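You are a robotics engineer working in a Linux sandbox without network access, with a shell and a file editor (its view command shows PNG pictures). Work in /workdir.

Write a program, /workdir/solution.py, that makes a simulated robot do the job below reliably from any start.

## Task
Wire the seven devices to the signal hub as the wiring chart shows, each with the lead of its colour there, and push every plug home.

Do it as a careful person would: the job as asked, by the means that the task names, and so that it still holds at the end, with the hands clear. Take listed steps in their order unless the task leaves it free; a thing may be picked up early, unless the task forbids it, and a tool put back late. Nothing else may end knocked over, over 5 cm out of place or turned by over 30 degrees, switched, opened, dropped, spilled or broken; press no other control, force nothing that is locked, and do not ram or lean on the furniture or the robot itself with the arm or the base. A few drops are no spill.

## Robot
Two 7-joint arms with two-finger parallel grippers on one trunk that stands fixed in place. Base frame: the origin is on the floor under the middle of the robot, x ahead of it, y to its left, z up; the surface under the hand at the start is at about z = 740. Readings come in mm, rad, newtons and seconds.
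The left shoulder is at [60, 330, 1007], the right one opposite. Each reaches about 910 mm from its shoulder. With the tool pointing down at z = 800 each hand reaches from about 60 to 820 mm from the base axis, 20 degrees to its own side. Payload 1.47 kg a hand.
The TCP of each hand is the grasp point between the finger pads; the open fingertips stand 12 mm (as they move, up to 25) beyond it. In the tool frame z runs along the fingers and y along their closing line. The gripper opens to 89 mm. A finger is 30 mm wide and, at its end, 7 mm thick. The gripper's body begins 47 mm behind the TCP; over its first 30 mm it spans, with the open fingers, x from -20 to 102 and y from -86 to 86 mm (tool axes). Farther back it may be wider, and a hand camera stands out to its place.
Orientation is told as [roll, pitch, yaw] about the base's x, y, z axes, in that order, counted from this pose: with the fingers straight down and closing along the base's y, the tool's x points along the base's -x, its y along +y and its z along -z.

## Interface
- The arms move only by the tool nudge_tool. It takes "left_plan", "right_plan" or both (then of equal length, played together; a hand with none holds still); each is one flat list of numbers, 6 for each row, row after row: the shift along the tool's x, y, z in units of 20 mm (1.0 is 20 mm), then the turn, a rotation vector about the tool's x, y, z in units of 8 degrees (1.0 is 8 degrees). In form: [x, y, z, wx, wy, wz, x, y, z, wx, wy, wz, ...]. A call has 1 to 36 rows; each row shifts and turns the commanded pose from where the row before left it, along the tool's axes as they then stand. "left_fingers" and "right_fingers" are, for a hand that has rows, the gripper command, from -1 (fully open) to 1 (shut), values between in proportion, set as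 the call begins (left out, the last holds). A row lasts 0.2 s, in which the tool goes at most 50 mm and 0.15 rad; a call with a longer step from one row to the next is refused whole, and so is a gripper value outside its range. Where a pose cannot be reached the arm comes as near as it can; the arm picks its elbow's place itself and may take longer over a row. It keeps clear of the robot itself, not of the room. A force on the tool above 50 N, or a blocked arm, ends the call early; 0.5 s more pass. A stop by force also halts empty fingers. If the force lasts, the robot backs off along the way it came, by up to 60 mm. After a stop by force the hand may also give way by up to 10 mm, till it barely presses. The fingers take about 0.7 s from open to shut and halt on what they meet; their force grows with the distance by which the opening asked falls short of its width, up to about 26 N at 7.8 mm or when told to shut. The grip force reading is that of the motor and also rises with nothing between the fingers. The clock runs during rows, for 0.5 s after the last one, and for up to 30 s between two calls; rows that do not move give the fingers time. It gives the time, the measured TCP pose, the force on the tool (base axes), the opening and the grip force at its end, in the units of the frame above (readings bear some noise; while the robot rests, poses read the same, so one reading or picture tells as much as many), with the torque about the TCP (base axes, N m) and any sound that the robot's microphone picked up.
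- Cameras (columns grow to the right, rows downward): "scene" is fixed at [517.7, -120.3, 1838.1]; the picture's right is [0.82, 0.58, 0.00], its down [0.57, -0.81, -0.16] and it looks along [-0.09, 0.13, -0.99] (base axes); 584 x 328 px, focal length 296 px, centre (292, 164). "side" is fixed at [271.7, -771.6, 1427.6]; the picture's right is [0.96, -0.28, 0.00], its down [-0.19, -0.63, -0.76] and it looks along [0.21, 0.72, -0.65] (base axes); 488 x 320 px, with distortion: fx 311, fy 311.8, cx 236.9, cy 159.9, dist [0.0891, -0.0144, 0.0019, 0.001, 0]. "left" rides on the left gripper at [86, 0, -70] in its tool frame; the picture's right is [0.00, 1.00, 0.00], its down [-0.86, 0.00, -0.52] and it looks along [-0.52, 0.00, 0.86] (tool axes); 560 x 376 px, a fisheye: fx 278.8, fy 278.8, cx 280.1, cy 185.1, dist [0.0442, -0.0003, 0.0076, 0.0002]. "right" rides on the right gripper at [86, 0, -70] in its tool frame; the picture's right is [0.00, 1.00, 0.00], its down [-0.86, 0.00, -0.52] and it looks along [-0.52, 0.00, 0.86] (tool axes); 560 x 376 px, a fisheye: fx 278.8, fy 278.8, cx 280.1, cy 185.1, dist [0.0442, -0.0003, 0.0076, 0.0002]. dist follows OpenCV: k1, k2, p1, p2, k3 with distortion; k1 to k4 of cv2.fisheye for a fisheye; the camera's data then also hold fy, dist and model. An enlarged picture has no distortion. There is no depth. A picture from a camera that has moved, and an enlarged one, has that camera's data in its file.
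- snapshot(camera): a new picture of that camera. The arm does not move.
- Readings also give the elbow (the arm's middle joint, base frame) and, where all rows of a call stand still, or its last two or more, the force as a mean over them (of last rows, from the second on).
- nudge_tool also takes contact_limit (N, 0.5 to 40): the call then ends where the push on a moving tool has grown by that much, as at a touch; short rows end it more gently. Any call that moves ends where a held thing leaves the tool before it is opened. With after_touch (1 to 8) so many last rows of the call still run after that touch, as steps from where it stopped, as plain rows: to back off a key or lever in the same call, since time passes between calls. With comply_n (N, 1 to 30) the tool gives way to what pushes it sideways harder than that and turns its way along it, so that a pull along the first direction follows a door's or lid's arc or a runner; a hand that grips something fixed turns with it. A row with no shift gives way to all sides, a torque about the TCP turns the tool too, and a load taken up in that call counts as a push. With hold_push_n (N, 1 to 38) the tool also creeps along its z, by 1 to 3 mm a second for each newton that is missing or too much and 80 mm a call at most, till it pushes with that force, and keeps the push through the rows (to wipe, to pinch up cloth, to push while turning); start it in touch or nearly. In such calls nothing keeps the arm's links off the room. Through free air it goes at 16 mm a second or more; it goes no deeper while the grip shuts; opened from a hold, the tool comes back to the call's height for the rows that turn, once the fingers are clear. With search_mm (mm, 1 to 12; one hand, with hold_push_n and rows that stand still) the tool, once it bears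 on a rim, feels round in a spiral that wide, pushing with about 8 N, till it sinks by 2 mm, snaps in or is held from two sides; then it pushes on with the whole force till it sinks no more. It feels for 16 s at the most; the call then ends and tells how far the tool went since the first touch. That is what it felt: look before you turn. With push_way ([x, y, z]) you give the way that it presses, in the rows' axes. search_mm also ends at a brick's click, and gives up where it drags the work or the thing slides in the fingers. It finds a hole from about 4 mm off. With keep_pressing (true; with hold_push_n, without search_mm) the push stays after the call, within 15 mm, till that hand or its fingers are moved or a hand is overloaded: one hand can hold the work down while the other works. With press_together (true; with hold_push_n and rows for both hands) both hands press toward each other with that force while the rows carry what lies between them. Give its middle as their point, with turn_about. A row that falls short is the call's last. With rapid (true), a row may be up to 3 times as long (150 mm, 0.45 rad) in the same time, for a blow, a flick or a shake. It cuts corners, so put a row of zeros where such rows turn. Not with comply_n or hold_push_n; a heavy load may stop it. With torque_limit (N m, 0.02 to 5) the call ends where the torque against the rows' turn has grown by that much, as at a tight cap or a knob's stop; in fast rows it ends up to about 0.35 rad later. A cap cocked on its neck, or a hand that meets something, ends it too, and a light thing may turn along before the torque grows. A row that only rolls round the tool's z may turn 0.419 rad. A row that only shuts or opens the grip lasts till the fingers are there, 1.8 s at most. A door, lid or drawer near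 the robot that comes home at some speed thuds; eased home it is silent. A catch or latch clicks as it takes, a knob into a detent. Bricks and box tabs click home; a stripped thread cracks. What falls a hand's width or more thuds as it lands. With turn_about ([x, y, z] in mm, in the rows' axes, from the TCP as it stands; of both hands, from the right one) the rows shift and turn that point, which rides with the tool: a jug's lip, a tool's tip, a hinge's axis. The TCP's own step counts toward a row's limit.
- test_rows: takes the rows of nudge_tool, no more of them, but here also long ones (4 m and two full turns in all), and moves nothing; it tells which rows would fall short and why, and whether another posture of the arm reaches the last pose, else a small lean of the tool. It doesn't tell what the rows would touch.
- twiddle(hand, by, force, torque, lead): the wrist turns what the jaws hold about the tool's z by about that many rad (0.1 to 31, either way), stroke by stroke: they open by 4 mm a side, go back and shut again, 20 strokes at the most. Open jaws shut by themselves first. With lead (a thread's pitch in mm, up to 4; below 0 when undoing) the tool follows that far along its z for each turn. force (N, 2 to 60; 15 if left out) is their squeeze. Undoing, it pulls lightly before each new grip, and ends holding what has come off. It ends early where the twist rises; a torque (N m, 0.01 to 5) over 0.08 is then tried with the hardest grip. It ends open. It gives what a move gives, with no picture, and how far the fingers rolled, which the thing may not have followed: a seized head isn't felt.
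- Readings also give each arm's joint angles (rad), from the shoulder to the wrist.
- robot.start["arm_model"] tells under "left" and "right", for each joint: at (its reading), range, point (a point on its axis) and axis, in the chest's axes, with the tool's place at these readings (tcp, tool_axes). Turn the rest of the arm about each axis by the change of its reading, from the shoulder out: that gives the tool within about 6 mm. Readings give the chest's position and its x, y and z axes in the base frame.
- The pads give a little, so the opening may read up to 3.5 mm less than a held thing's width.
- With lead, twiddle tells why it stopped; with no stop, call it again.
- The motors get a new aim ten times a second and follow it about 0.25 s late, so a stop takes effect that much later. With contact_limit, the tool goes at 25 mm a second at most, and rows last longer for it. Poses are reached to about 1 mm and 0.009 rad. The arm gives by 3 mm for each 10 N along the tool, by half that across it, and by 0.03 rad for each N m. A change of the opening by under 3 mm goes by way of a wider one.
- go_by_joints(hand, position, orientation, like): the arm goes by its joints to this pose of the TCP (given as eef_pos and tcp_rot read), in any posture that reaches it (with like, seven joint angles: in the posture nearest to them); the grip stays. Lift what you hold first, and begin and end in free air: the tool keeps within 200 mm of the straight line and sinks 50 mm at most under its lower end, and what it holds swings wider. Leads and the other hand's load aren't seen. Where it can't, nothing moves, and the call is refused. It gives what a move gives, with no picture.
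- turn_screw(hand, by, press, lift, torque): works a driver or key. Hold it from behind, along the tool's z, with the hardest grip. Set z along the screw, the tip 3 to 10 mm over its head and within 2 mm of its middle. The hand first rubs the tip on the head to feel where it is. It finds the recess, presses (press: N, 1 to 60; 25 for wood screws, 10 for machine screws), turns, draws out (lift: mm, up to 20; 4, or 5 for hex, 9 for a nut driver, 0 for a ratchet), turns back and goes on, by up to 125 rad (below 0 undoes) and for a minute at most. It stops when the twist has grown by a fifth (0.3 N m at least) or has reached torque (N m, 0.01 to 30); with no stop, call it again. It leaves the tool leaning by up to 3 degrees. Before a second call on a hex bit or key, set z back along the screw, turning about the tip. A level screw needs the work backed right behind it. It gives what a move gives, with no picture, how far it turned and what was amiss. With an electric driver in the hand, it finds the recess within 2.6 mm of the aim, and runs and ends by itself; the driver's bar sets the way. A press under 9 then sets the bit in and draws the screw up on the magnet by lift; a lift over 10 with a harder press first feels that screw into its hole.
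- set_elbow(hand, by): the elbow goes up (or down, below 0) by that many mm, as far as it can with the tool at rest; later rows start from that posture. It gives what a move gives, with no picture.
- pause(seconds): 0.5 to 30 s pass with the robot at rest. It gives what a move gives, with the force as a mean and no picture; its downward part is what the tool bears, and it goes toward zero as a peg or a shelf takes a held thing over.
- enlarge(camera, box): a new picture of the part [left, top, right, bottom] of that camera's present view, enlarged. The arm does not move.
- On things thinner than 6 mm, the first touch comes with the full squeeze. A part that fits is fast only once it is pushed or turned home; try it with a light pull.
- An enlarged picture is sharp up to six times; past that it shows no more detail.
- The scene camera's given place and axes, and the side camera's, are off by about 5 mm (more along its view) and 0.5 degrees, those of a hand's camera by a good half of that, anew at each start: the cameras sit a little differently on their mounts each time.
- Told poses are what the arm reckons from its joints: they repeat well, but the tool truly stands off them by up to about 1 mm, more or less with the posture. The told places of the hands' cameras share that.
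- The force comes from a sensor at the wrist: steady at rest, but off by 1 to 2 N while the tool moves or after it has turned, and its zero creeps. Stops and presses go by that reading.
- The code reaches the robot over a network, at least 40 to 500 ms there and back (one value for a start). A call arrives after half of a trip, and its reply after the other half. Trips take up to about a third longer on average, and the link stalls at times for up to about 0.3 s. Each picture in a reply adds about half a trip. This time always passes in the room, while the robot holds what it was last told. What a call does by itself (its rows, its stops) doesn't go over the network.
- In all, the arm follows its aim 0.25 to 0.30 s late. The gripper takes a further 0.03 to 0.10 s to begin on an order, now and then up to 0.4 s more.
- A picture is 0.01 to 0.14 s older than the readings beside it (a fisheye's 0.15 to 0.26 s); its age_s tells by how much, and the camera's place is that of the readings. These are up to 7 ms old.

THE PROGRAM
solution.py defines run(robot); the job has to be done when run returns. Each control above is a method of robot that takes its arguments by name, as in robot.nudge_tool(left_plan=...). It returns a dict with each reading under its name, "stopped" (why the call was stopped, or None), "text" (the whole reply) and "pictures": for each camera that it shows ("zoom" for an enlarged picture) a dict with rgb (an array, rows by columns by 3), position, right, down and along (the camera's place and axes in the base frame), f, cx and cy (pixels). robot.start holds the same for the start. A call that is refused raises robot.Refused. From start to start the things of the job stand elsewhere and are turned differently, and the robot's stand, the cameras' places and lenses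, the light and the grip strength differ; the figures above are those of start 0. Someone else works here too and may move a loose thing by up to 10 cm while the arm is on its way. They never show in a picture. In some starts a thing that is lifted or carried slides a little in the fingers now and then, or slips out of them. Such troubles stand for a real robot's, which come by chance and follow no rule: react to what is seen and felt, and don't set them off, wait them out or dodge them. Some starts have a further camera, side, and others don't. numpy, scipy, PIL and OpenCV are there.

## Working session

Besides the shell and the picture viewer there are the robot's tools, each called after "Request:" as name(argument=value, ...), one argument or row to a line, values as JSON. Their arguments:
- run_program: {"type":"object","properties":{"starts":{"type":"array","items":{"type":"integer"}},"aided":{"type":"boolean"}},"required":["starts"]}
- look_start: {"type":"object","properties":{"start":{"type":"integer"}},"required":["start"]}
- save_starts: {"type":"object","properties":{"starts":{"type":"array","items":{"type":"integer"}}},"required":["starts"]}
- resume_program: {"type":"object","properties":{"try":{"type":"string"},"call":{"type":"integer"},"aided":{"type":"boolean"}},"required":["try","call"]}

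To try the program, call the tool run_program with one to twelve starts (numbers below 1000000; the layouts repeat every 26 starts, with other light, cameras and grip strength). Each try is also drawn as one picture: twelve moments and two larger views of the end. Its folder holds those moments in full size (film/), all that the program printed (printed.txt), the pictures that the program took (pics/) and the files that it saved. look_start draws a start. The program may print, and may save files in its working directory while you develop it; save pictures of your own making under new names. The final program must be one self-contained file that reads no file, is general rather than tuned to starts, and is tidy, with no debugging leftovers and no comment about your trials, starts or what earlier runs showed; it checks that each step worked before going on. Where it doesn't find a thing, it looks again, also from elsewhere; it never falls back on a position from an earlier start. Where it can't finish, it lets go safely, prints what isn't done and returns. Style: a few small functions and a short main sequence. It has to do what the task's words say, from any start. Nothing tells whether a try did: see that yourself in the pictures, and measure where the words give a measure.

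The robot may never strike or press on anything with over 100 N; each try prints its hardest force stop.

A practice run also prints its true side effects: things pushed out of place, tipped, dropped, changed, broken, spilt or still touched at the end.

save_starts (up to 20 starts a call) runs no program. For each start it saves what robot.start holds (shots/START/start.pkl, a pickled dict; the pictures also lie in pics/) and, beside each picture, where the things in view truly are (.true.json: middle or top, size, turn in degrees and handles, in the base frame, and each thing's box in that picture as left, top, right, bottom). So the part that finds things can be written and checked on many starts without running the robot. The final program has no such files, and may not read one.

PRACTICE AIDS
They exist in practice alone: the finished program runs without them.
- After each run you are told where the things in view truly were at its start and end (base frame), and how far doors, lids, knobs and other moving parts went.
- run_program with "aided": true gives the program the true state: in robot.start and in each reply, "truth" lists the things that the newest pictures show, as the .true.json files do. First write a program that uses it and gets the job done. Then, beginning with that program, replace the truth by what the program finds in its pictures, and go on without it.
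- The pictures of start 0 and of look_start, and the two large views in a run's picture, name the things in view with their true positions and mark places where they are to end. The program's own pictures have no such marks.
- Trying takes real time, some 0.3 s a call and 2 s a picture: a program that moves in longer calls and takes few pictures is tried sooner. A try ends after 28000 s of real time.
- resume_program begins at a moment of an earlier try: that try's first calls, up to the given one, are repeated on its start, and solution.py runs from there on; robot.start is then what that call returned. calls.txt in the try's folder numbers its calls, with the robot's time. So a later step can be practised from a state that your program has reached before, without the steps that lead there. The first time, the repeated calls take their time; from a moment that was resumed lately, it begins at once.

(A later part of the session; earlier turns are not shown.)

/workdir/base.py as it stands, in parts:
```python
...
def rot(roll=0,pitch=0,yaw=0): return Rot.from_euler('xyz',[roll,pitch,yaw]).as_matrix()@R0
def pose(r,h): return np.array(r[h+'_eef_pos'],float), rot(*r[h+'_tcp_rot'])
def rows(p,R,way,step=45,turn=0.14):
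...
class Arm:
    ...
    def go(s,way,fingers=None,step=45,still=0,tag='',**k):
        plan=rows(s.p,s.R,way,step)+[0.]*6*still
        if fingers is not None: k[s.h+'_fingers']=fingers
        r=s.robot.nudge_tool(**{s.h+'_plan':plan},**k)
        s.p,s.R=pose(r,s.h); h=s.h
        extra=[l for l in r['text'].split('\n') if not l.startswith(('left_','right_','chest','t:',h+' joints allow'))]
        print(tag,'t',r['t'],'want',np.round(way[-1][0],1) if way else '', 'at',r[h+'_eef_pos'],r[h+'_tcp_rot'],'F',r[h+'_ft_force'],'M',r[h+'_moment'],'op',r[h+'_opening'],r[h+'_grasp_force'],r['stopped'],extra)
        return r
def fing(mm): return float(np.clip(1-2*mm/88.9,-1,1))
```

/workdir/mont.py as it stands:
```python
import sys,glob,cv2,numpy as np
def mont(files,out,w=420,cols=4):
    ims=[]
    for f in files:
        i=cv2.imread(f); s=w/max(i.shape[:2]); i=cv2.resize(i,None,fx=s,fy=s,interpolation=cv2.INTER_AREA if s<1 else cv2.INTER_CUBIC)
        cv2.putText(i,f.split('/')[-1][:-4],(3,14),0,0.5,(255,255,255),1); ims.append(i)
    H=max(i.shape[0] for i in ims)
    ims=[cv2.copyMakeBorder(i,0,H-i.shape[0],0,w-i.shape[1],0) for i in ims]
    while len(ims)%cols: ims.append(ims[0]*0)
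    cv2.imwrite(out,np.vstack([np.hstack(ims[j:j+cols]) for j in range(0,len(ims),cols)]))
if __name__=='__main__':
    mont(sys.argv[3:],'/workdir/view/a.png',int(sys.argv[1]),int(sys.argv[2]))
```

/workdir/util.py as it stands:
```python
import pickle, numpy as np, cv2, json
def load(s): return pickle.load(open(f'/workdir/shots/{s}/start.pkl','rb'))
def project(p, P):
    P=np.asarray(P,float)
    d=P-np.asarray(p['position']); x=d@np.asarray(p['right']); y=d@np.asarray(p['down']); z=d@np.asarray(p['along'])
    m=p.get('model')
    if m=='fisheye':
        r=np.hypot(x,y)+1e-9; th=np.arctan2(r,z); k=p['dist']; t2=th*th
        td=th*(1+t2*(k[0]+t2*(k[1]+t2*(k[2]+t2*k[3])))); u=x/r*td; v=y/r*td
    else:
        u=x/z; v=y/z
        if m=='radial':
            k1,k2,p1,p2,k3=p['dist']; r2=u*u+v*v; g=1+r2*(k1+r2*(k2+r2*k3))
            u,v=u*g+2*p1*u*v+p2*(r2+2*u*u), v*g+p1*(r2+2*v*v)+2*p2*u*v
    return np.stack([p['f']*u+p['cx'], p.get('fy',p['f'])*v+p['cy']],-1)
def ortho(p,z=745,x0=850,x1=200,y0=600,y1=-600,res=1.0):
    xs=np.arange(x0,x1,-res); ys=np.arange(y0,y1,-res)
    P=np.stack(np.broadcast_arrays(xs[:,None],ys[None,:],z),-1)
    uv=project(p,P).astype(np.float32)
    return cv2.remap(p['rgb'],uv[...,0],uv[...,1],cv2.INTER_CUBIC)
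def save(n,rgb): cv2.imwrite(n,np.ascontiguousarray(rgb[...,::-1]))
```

View /workdir/view/a.png

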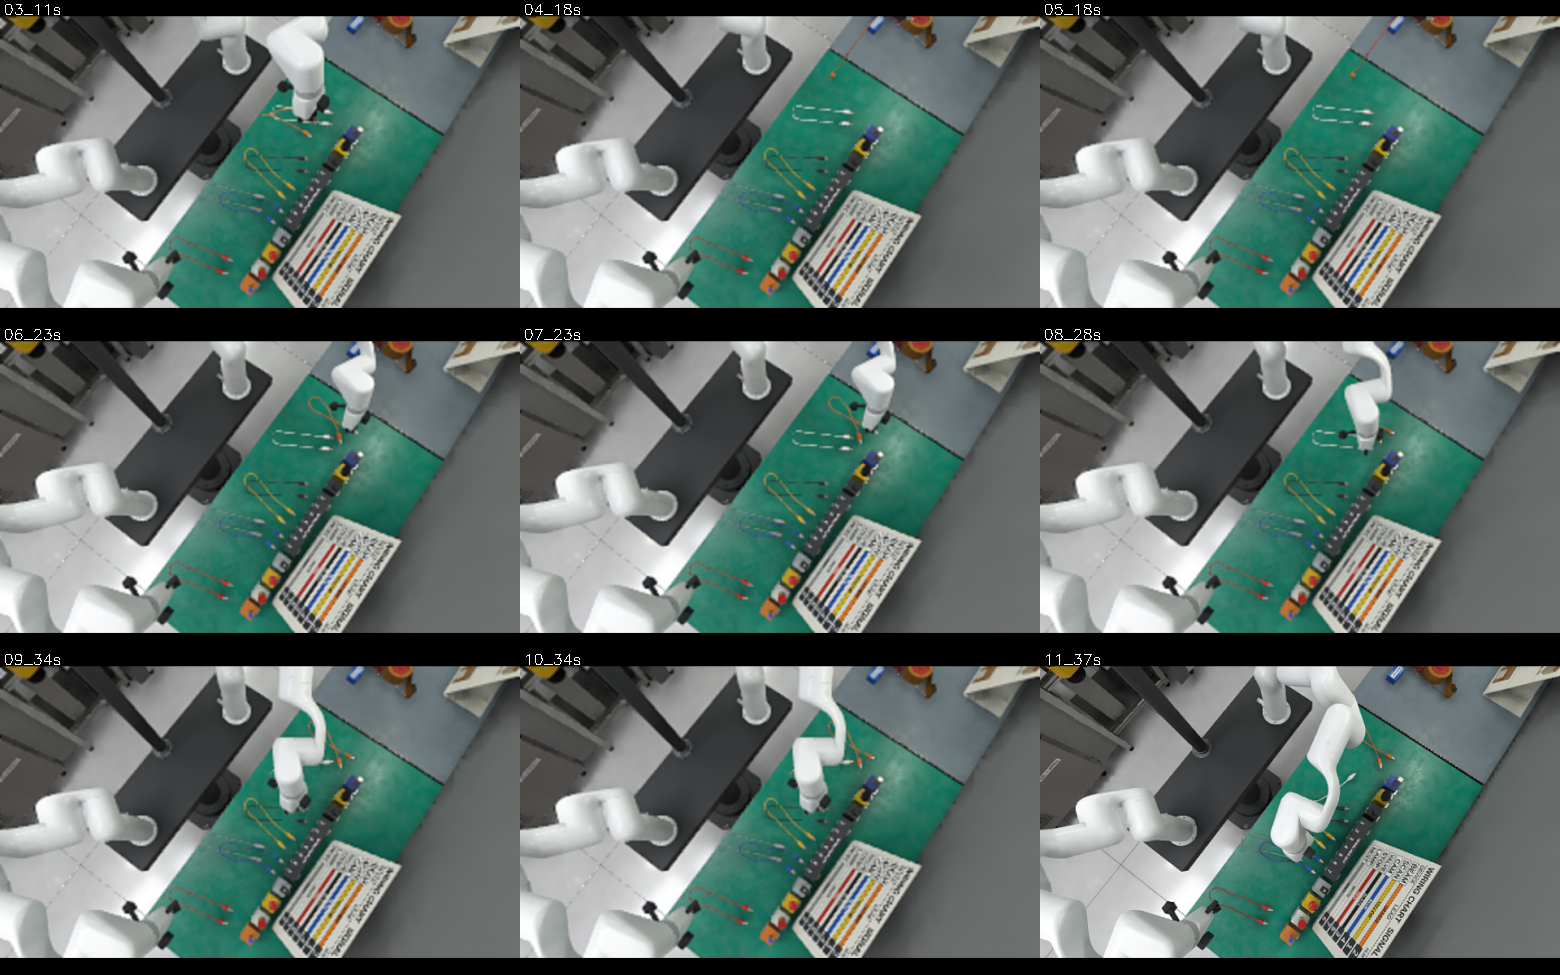

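```bash
cd /workdir; python3 -c "
from util import *
for s in range(26):
    d=load(s); p=d['pictures']; print(s,p['side']['position'],p['side']['along'],p['scene']['position'], p['left']['f'],p['left']['cx'],p['left']['cy'],p['right']['f'],p['right']['cx'],p['right']['cy'],p['left']['rgb'].shape)
"; python3 -c "
from mont import *
mont([f'shots/{s}/pics/000_side.png' for s in range(12)],'view/a.png',380,4)"
```

```text
0 [ 271.7 -771.6 1427.6] [ 0.215   0.7246 -0.6548] [ 517.7 -120.3 1838.1] 278.8 280.1 185.1 278.8 280.1 185.1 (376, 560, 3)
1 [ 165.   768.8 1788.7] [ 0.3139 -0.5853 -0.7476] [ 393.5  183.4 1780.8] 278.8 280.1 185.1 278.8 280.1 185.1 (376, 560, 3)
2 [ 510.9 -639.1 1412.8] [ 0.0627  0.7638 -0.6424] [ 366.8  261.  1766.9] 278.8 280.1 185.1 278.8 280.1 185.1 (376, 560, 3)
3 [ 537.3  958.4 2192.4] [-0.0679 -0.5721 -0.8174] [  62.5 -311.8 2096.7] 278.8 280.1 185.1 278.8 280.1 185.1 (376, 560, 3)
4 [  31.7  929.6 1637.6] [ 0.3796 -0.6827 -0.6244] [ -20.6 -151.7 2066.4] 278.8 280.1 185.1 278.8 280.1 185.1 (376, 560, 3)
5 [ 118.4  619.9 1436.1] [ 0.4677 -0.6236 -0.6264] [ 525.8  196.9 1803.3] 278.8 280.1 185.1 278.8 280.1 185.1 (376, 560, 3)
6 [ -55.6  926.6 1605.8] [ 0.473  -0.6476 -0.5974] [ 697.1  -73.2 1809.5] 278.8 280.1 185.1 278.8 280.1 185.1 (376, 560, 3)
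7 [ 813.9  651.5 1940.4] [-0.3327 -0.4137 -0.8475] [ 283.7  155.5 1814.1] 278.8 280.1 185.1 278.8 280.1 185.1 (376, 560, 3)
8 [ 395.3  501.2 1629.2] [ 0.1376 -0.5368 -0.8324] [ 647.2 -135.4 1849.2] 278.8 280.1 185.1 278.8 280.1 185.1 (376, 560, 3)
9 [ 189.  -824.9 1359.1] [ 0.3917  0.729  -0.5614] [   4.2 -144.8 2082.8] 278.8 280.1 185.1 278.8 280.1 185.1 (376, 560, 3)
10 [  568.7 -1046.4  2156.6] [-0.0403  0.6254 -0.7793] [ 347.9  -35.5 1796.1] 278.8 280.1 185.1 278.8 280.1 185.1 (376, 560, 3)
11 [  49.1 -908.8 1570.1] [ 0.4018  0.7144 -0.5729] [ 400.   357.9 1794.4] 278.8 280.1 185.1 278.8 280.1 185.1 (376, 560, 3)
12 [ 473.7 -743.1 1617. ] [ 0.0533  0.5928 -0.8036] [ 353.1  116.7 1782. ] 278.8 280.1 185.1 278.8 280.1 185.1 (376, 560, 3)
13 [ 152.6  574.2 1514.3] [ 0.4581 -0.5138 -0.7253] [ 368.9   92.6 1802.1] 278.8 280.1 185.1 278.8 280.1 185.1 (376, 560, 3)
14 [ 107.5 -777.2 1405. ] [ 0.4182  0.6847 -0.5969] [ 742.2 -206.6 1786.4] 278.8 280.1 185.1 278.8 280.1 185.1 (376, 560, 3)
15 [ 327.3  610.7 1445.8] [ 0.0734 -0.7258 -0.684 ] [ 236.6 -185.4 1854.6] 278.8 280.1 185.1 278.8 280.1 185.1 (376, 560, 3)
16 [ 186.7 -972.9 1656.8] [ 0.193   0.7422 -0.6418] [  42.6    2.5 1771.1] 278.8 280.1 185.1 278.8 280.1 185.1 (376, 560, 3)
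17 [ 180.3 -631.  1559.1] [ 0.29    0.5684 -0.77  ] [ 637.7 -223.9 1774.3] 278.8 280.1 185.1 278.8 280.1 185.1 (376, 560, 3)
18 [ 509.7 -504.6 1648.4] [ 0.012   0.532  -0.8467] [ 377.6   84.3 1801.8] 278.8 280.1 185.1 278.8 280.1 185.1 (376, 560, 3)
19 [ 209.6 -538.9 1562.4] [ 0.3877  0.4941 -0.7782] [ 636.3  173.6 2139.3] 278.8 280.1 185.1 278.8 280.1 185.1 (376, 560, 3)
20 [ 318.3 -725.9 1403.4] [ 0.2122  0.7435 -0.6342] [ 375.8  260.1 1754.7] 278.8 280.1 185.1 278.8 280.1 185.1 (376, 560, 3)
21 [ 324.9  600.2 1524.5] [ 0.2403 -0.6017 -0.7617] [ 691.1  117.3 1798.4] 278.8 280.1 185.1 278.8 280.1 185.1 (376, 560, 3)
22 [ 366.8  674.2 1471.1] [ 0.0499 -0.7298 -0.6818] [ 186.1 -251.9 1827.1] 278.8 280.1 185.1 278.8 280.1 185.1 (376, 560, 3)
23 [ 275.8 -948.3 1776.7] [ 0.1869  0.6626 -0.7253] [ 558.9  111.8 1795.2] 278.8 280.1 185.1 278.8 280.1 185.1 (376, 560, 3)
24 [ 144.   664.5 1507.3] [ 0.3298 -0.6045 -0.7251] [ 255.7   27.6 1840.3] 278.8 280.1 185.1 278.8 280.1 185.1 (376, 560, 3)
25 [ 126.4  602.2 1468.4] [ 0.3597 -0.6471 -0.6722] [ 601.4  -43.8 1821.4] 278.8 280.1 185.1 278.8 280.1 185.1 (376, 560, 3)
```

View /workdir/view/a.png

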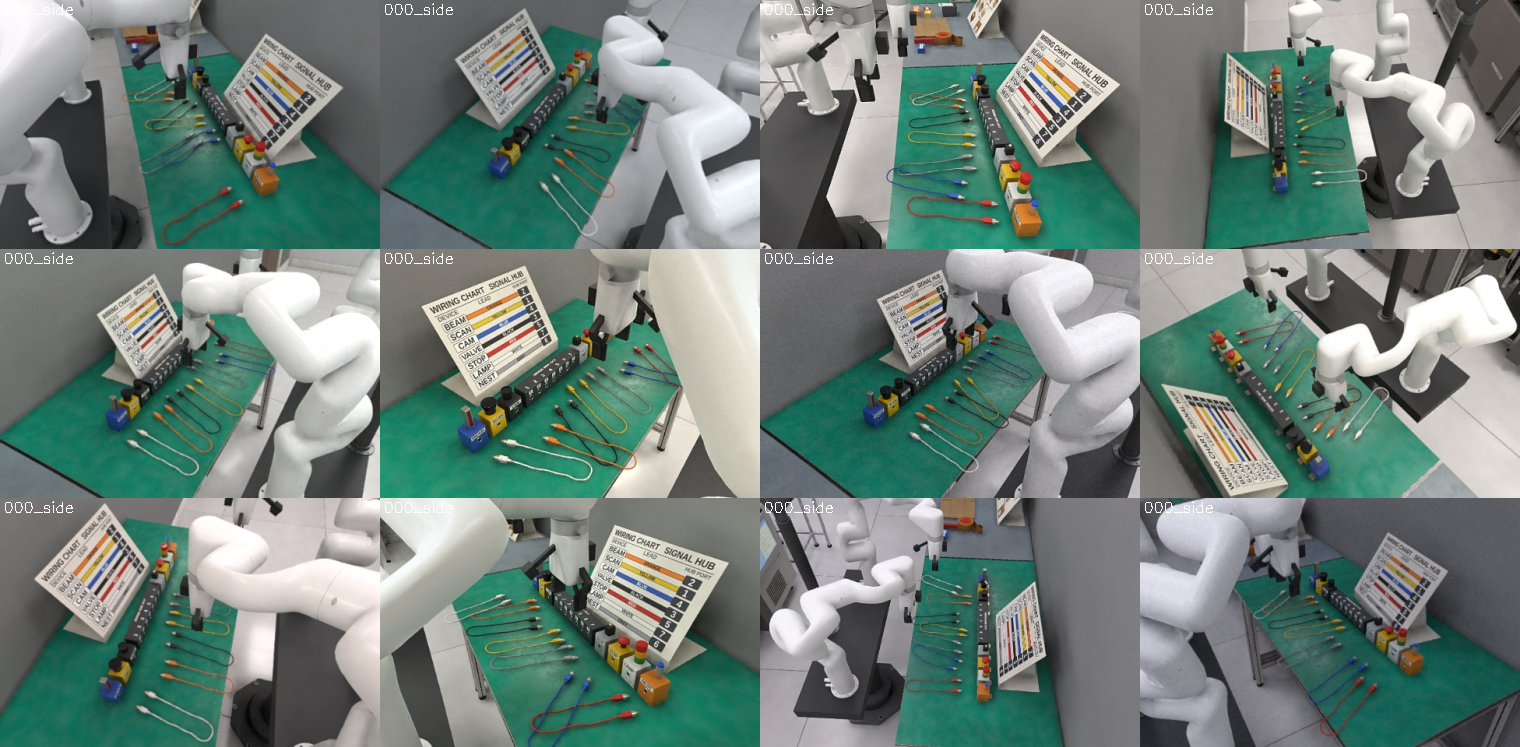

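```bash
cd /workdir; python3 -c "
import json
for t in json.load(open('shots/2/pics/000_scene.true.json'))['things']: print({k:v for k,v in t.items() if k in('name','centre','yaw','corners')})"
cat base.py > solution.py; cat >> solution.py <<'EOF'
def grip(A,x,y,yaw,P=-0.26):
    yaw=np.radians(yaw); d=np.array([np.cos(yaw),np.sin(yaw),0]); Q=rot(0,P,yaw)
    c=np.array([x,y,747.5])-5*d
    g=c-Q[:,2]*(770.8-747.5)/np.cos(P)-d*1
    A.go([(g+[0,0,50],Q)],fingers=fing(34))
    A.go([(g,Q)],step=15)
    A.go([],fingers=1,still=1,tag='grip')
def run(robot):
    L=Arm(robot,'left'); A=Arm(robot,'right')
    def look(c='yellow'):
        r=robot.enlarge(camera='side',box=[100,0,400,250])
        print([(t['centre'],t['yaw']+90,t['tilt']) for t in r['truth'] if t['name']==c+' plug'])
    A.go([([250,-100,1100],rot())])
    A.go([([200,-330,1150],rot())])
    Q=rot(0,-0.26,0)
    t=[t for t in robot.start['truth'] if t['name']=='yellow plug'][0]
    grip(L,t['centre'][0],t['centre'][1],t['yaw']+90)
    y=t['centre'][1]
    L.go([(L.p+[0,0,100],Q)],step=20); look()
    L.go([([560,y,1000],Q)],step=30); look()
    L.go([([560,y,1120],Q)],step=30); look()
    L.go([([560,y,1250],Q)],step=30); look()
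    robot.pause(seconds=1); look()
    L.go([([560,y,1150],Q)],step=30); look()
    L.go([([560,y,1050],Q)],step=30); look()
    L.go([([560,y,920],Q)],step=30); look()
    L.go([([560,y,790],Q)],step=30); look()
EOF
```

```text
{'name': 'white lead', 'centre': [540.0, 362.0, 745.0], 'corners': [[447.0, 340.0, 746.0], [463.0, 304.0, 746.0], [654.0, 387.0, 747.0], [630.0, 436.0, 747.0]]}
{'name': 'white plug', 'centre': [652.0, 445.0, 747.0], 'yaw': -68.0}
{'name': 'white plug', 'centre': [676.0, 397.0, 747.0], 'yaw': -66.0}
{'name': 'orange lead', 'centre': [528.0, 347.0, 744.0], 'corners': [[436.0, 362.0, 742.0], [624.0, 281.0, 747.0], [643.0, 332.0, 748.0], [451.0, 398.0, 742.0]]}
{'name': 'orange plug', 'centre': [666.0, 324.0, 748.0], 'yaw': -109.0}
{'name': 'orange plug', 'centre': [647.0, 274.0, 747.0], 'yaw': -108.0}
{'name': 'black lead', 'centre': [534.0, 188.0, 743.0], 'corners': [[439.0, 199.0, 742.0], [442.0, 160.0, 742.0], [649.0, 175.0, 747.0], [643.0, 229.0, 747.0]]}
{'name': 'black plug', 'centre': [667.0, 232.0, 747.0], 'yaw': -83.0}
{'name': 'black plug', 'centre': [673.0, 178.0, 747.0], 'yaw': -83.0}
{'name': 'yellow lead', 'centre': [529.0, 86.0, 743.0], 'corners': [[436.0, 86.0, 742.0], [634.0, 35.0, 747.0], [645.0, 88.0, 747.0], [445.0, 124.0, 742.0]]}
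{'name': 'yellow plug', 'centre': [669.0, 83.0, 747.0], 'yaw': -102.0}
{'name': 'yellow plug', 'centre': [657.0, 30.0, 747.0], 'yaw': -102.0}
{'name': 'grey lead', 'centre': [502.0, -59.0, 744.0], 'corners': [[408.0, -41.0, 742.0], [407.0, -80.0, 743.0], [615.0, -79.0, 747.0], [614.0, -30.0, 747.0]]}
{'name': 'grey plug', 'centre': [638.0, -27.0, 747.0], 'yaw': -82.0}
{'name': 'grey plug', 'centre': [639.0, -81.0, 747.0], 'yaw': -95.0}
{'name': 'blue lead', 'centre': [462.0, -114.0, 744.0], 'corners': [[368.0, -96.0, 743.0], [560.0, -177.0, 748.0], [577.0, -127.0, 747.0], [382.0, -59.0, 746.0]]}
```

Request:
run_program(
  starts=[2],
  aided=true,
)

```text
start 2: the program ran to its end; ended at 25 s after 23 calls; force stops 0; side effects: ww yellow a is still touched; picture: runs/007_start2/film.png
truly, at the start (base frame, mm): white lead middle [540.0, 362.0, 745.0]; white plug middle [652.0, 445.0, 747.0], turned -68.0 degrees; white plug middle [676.0, 397.0, 747.0], turned -66.0 degrees; orange lead middle [528.0, 347.0, 744.0]; orange plug middle [666.0, 324.0, 748.0], turned -109.0 degrees; orange plug middle [647.0, 274.0, 747.0], turned -108.0 degrees; black lead middle [534.0, 188.0, 743.0]; black plug middle [667.0, 232.0, 747.0], turned -83.0 degrees; black plug middle [673.0, 178.0, 747.0], turned -83.0 degrees; yellow lead middle [529.0, 86.0, 743.0]; yellow plug middle [669.0, 83.0, 747.0], turned -102.0 degrees; yellow plug middle [657.0, 30.0, 747.0], turned -102.0 degrees; grey lead middle [502.0, -59.0, 744.0]; grey plug middle [638.0, -27.0, 747.0], turned -82.0 degrees; grey plug middle [639.0, -81.0, 747.0], turned -95.0 degrees; blue lead middle [462.0, -114.0, 744.0]
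truly, at the end (base frame, mm): white lead middle [540.0, 362.0, 745.0]; white plug middle [652.0, 445.0, 747.0], turned -68.0 degrees; white plug middle [676.0, 397.0, 747.0], turned -66.0 degrees; orange lead middle [528.0, 347.0, 744.0]; orange plug middle [666.0, 324.0, 748.0], turned -109.0 degrees; orange plug middle [647.0, 274.0, 747.0], turned -108.0 degrees; black lead middle [534.0, 188.0, 743.0]; black plug middle [667.0, 232.0, 747.0], turned -83.0 degrees; black plug middle [673.0, 178.0, 747.0], turned -83.0 degrees; yellow lead middle [436.0, 109.0, 745.0]; yellow plug middle [572.0, 83.0, 766.0], turned -90.0 degrees; yellow plug middle [553.0, 70.0, 747.0], turned -87.0 degrees; grey lead middle [502.0, -59.0, 744.0]; grey plug middle [638.0, -27.0, 747.0], turned -82.0 degrees; grey plug middle [639.0, -81.0, 747.0], turned -95.0 degrees; blue lead middle [462.0, -114.0, 744.0]
 t 1.4 want [ 250 -100 1100] at [250.1, -99.7, 1099.7] [0.002, -0.003, -0.001] F [0.0, -0.1, 0.1] M [0.01, -0.01, 0.0] op 88.9 0.1 None []
 t 3.5 want [ 200 -330 1150] at [200.4, -330.4, 1151.5] [-0.002, 0.004, 0.002] F [-0.2, 0.2, -0.1] M [-0.03, -0.03, -0.01] op 88.9 0.1 None []
 t 5.8 want [657.1  85.5 820.8] at [656.8, 85.3, 820.2] [0.0, -0.257, -0.209] F [0.3, -0.3, 0.0] M [0.04, 0.06, 0.01] op 33.5 0.1 None []
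 t 7.3 want [657.1  85.5 770.8] at [657.7, 86.5, 771.8] [-0.002, -0.26, -0.208] F [-0.1, -0.3, 0.4] M [0.04, 0.01, 0.02] op 33.5 0.1 None []
grip t 8.7 want  at [657.2, 86.4, 771.4] [0.007, -0.263, -0.209] F [0.1, 0.0, 0.0] M [0.0, 0.01, 0.01] op 15.1 27.7 None []
 t 10.4 want [657.2  86.4 871.4] at [657.6, 87.2, 871.2] [-0.005, -0.257, -0.002] F [0.1, -0.2, -0.3] M [0.03, 0.01, 0.0] op 15.1 28.2 None []
[([669.0, 87.0, 847.0], 0.0, 90), ([657.0, 30.0, 747.0], -12.0, 90)]
 t 12.5 want [ 560.   83. 1000.] at [559.5, 82.1, 999.7] [-0.003, -0.257, -0.003] F [0.1, -0.2, -0.6] M [0.02, 0.01, 0.01] op 15.1 27.9 None []
[([571.0, 82.0, 976.0], 0.0, 90), ([654.0, 17.0, 748.0], 267.0, 90)]
 t 14.3 want [ 560.   83. 1120.] at [559.7, 83.5, 1118.9] [0.003, -0.262, 0.004] F [0.2, -0.3, -0.2] M [0.04, 0.03, 0.01] op 15.1 28.1 None []
[([572.0, 84.0, 1096.0], 0.0, 90), ([654.0, 17.0, 748.0], 239.0, 90)]
 t 16.2 want [ 560.   83. 1250.] at [559.7, 82.5, 1250.8] [0.002, -0.263, -0.003] F [-0.5, -0.8, -0.6] M [0.11, -0.09, 0.02] op 15.1 27.9 None []
[([572.0, 83.0, 1227.0], 0.0, 90), ([430.0, 124.0, 783.0], 180.0, 8)]
[([572.0, 83.0, 1227.0], 0.0, 90), ([498.0, 94.0, 770.0], 182.0, 2)]
 t 19.6 want [ 560.   83. 1150.] at [559.7, 82.8, 1150.3] [-0.005, -0.26, 0.005] F [0.0, -0.4, 0.3] M [0.07, 0.03, 0.02] op 14.8 27.5 None []
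[([572.0, 83.0, 1126.0], 0.0, 90), ([551.0, 60.0, 752.0], 171.0, 71)]
 t 21.1 want [ 560.   83. 1050.] at [559.6, 83.4, 1049.4] [0.003, -0.263, -0.005] F [0.0, -0.3, 0.3] M [0.04, 0.01, 0.02] op 14.8 27.4 None []
[([572.0, 84.0, 1025.0], 0.0, 90), ([551.0, 58.0, 748.0], 258.0, 90)]
 t 23.0 want [560.  83. 920.] at [560.0, 82.5, 920.2] [-0.007, -0.258, 0.007] F [0.3, -0.3, 0.0] M [0.04, 0.06, 0.02] op 14.8 27.7 None []
[([572.0, 82.0, 896.0], 0.0, 90), ([552.0, 57.0, 747.0], -2.0, 90)]
 t 24.9 want [560.  83. 790.] at [560.5, 83.3, 789.4] [0.001, -0.26, -0.003] F [-0.1, -0.6, 0.1] M [0.09, 0.0, 0.02] op 14.8 27.9 None []
[([572.0, 83.0, 766.0], 0.0, 90), ([553.0, 70.0, 748.0], 3.0, 90)]
```

```bash
cd /workdir; python3 mont.py 560 3 runs/007*/pics/*zoom.png
```

```text
(no output)
```

View /workdir/view/a.png

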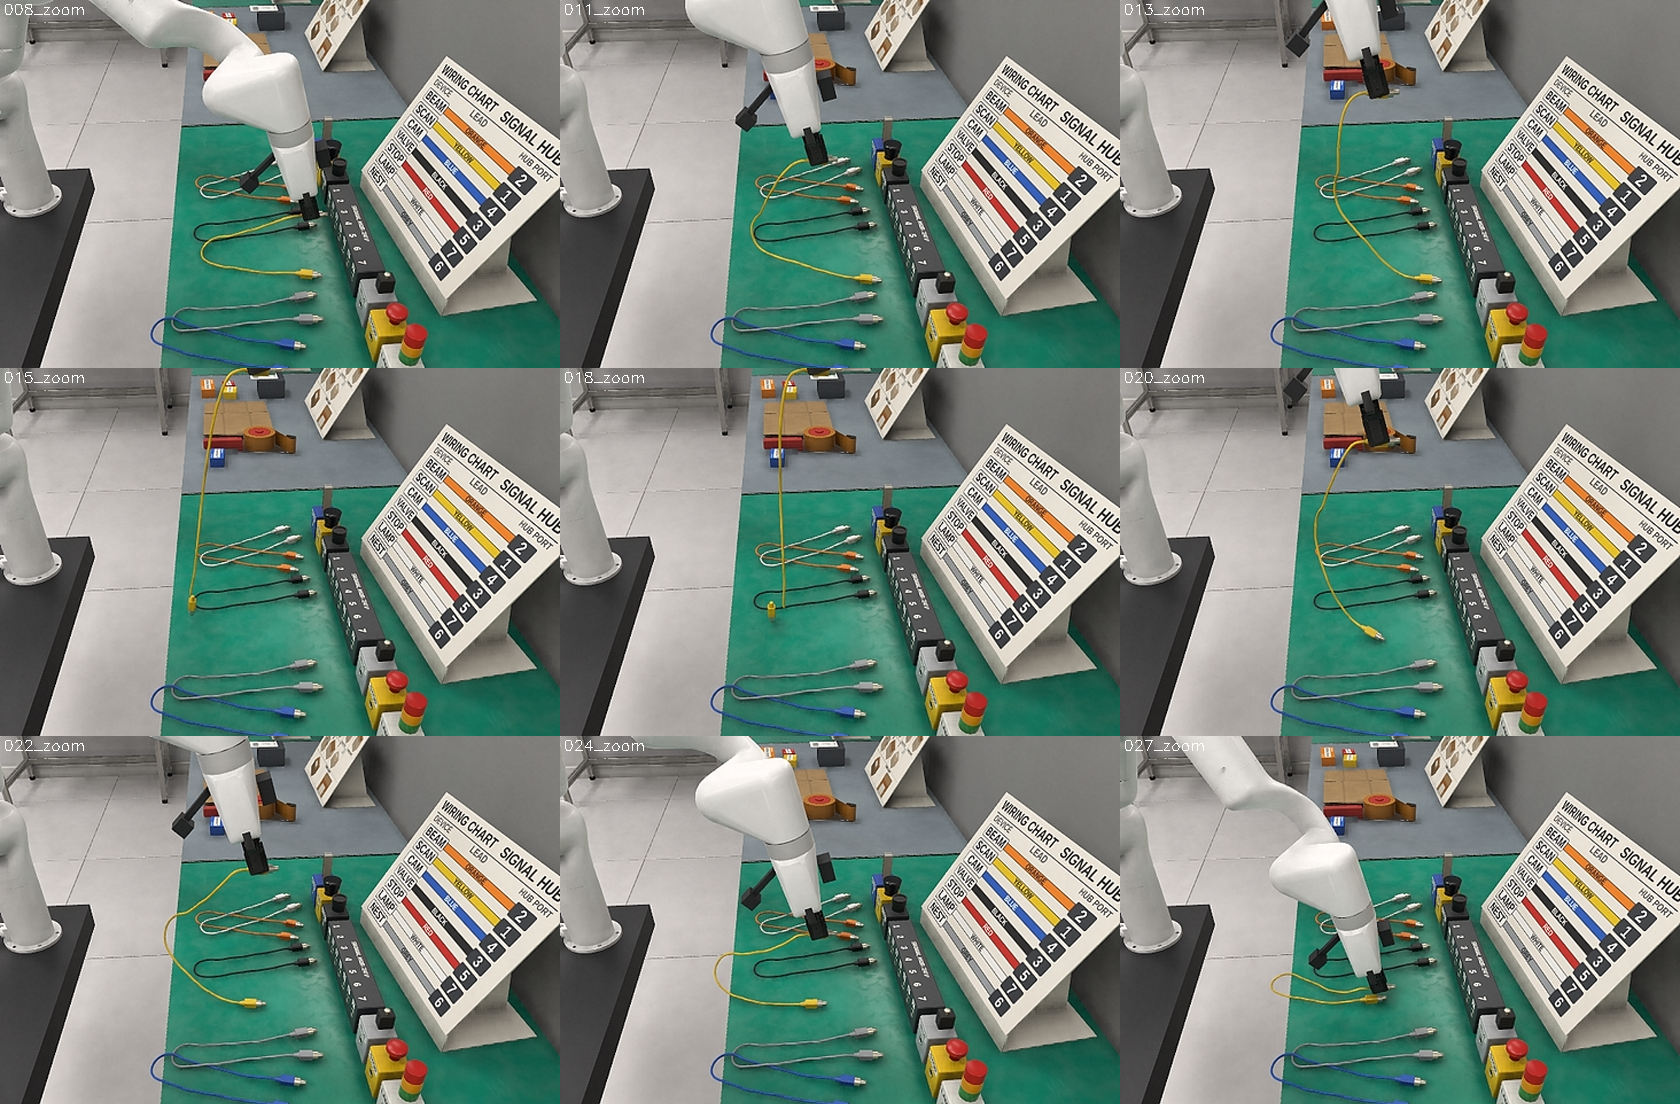

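```bash
cd /workdir; cat >> base.py <<'EOF'
def proj(c,P):
    d=np.asarray(P,float)-c['position']; z=np.maximum(d@c['along'],1e-3)
    return np.stack([c['f']*(d@c['right'])/z+c['cx'],c['f']*(d@c['down'])/z+c['cy']],-1)
def rect(c,o,ea,eb,na,nb):
    P=np.asarray(o,float)+np.arange(na)[:,None,None]*np.asarray(ea,float)+np.arange(nb)[None,:,None]*np.asarray(eb,float)
    uv=proj(c,P).astype(np.float32)
    return cv2.remap(c['rgb'],uv[...,0],uv[...,1],cv2.INTER_LINEAR)
def both(robot,L,A,wl,wr,fl=None):
    a=rows(L.p,L.R,wl); b=rows(A.p,A.R,wr); n=max(len(a),len(b))
    k={} if fl is None else dict(left_fingers=fl,right_fingers=fl)
    r=robot.nudge_tool(left_plan=a+[0.]*(n-len(a)),right_plan=b+[0.]*(n-len(b)),**k)
    L.p,L.R=pose(r,'left'); A.p,A.R=pose(r,'right'); print(r['t'],L.p,A.p,r['stopped']); return r
EOF
cat base.py > solution.py; cat >> solution.py <<'EOF'
def run(robot):
    L=Arm(robot,'left'); A=Arm(robot,'right'); D={}
    def shot(n,h,box,r):
        c=robot.enlarge(camera=h,box=box)['pictures']['zoom']; c['state']={k:v for k,v in r.items() if k.startswith(h)}; D[n+'_'+h]=c; return c
    Q=rot(0,-0.26,0)
    r=both(robot,L,A,[([420,220,1000],Q)],[([420,-200,1000],Q)],fing(10))
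    prof=0
    for h,y in (('left',370),('right',50)):
        c=shot('first',h,[92,0,468,376],r)
        o=rect(c,[500,y,740],[1,0,0],[0,-1,0],300,350).astype(float)
        prof=prof+((o[...,1]>1.5*o[...,0]+5)&(o[...,1]>o[...,2])).mean(1)
    k=np.r_[np.ones(12),-np.ones(12)]
    face=500+12+int(np.argmax(np.correlate(prof,k,'valid'))); print('face',face); D['face']=face
    Q=rot(0,0,0)
    r=both(robot,L,A,[([face-235,280,1050],Q)],[([face-235,-220,1050],Q)])
    for h in ('left','right'): shot('over',h,[92,0,468,376],r)
    r=both(robot,L,A,[([face-230,280,850],Q)],[([face-230,-220,850],Q)],fing(60))
    for h in ('left','right'): shot('fing',h,[160,136,400,376],r)
    Q=rot(0,-0.44,0)
    r=both(robot,L,A,[([face-110,360,866],Q)],[([face-110,-110,866],Q)],fing(10))
    for h in ('left','right'): shot('rowa',h,[100,10,460,370],r)
    r=both(robot,L,A,[([face-110,130,866],Q)],[([face-110,-330,866],Q)])
    for h in ('left','right'): shot('rowb',h,[100,10,460,370],r)
    r=both(robot,L,A,[([face-160,50,1000],rot(0,-0.96,0))],[([face-200,-330,1000],Q)])
    shot('chart','left',[130,0,430,300],r)
    pickle.dump(D,open('survey.pkl','wb'))
EOF
```

```text
(no output)
```

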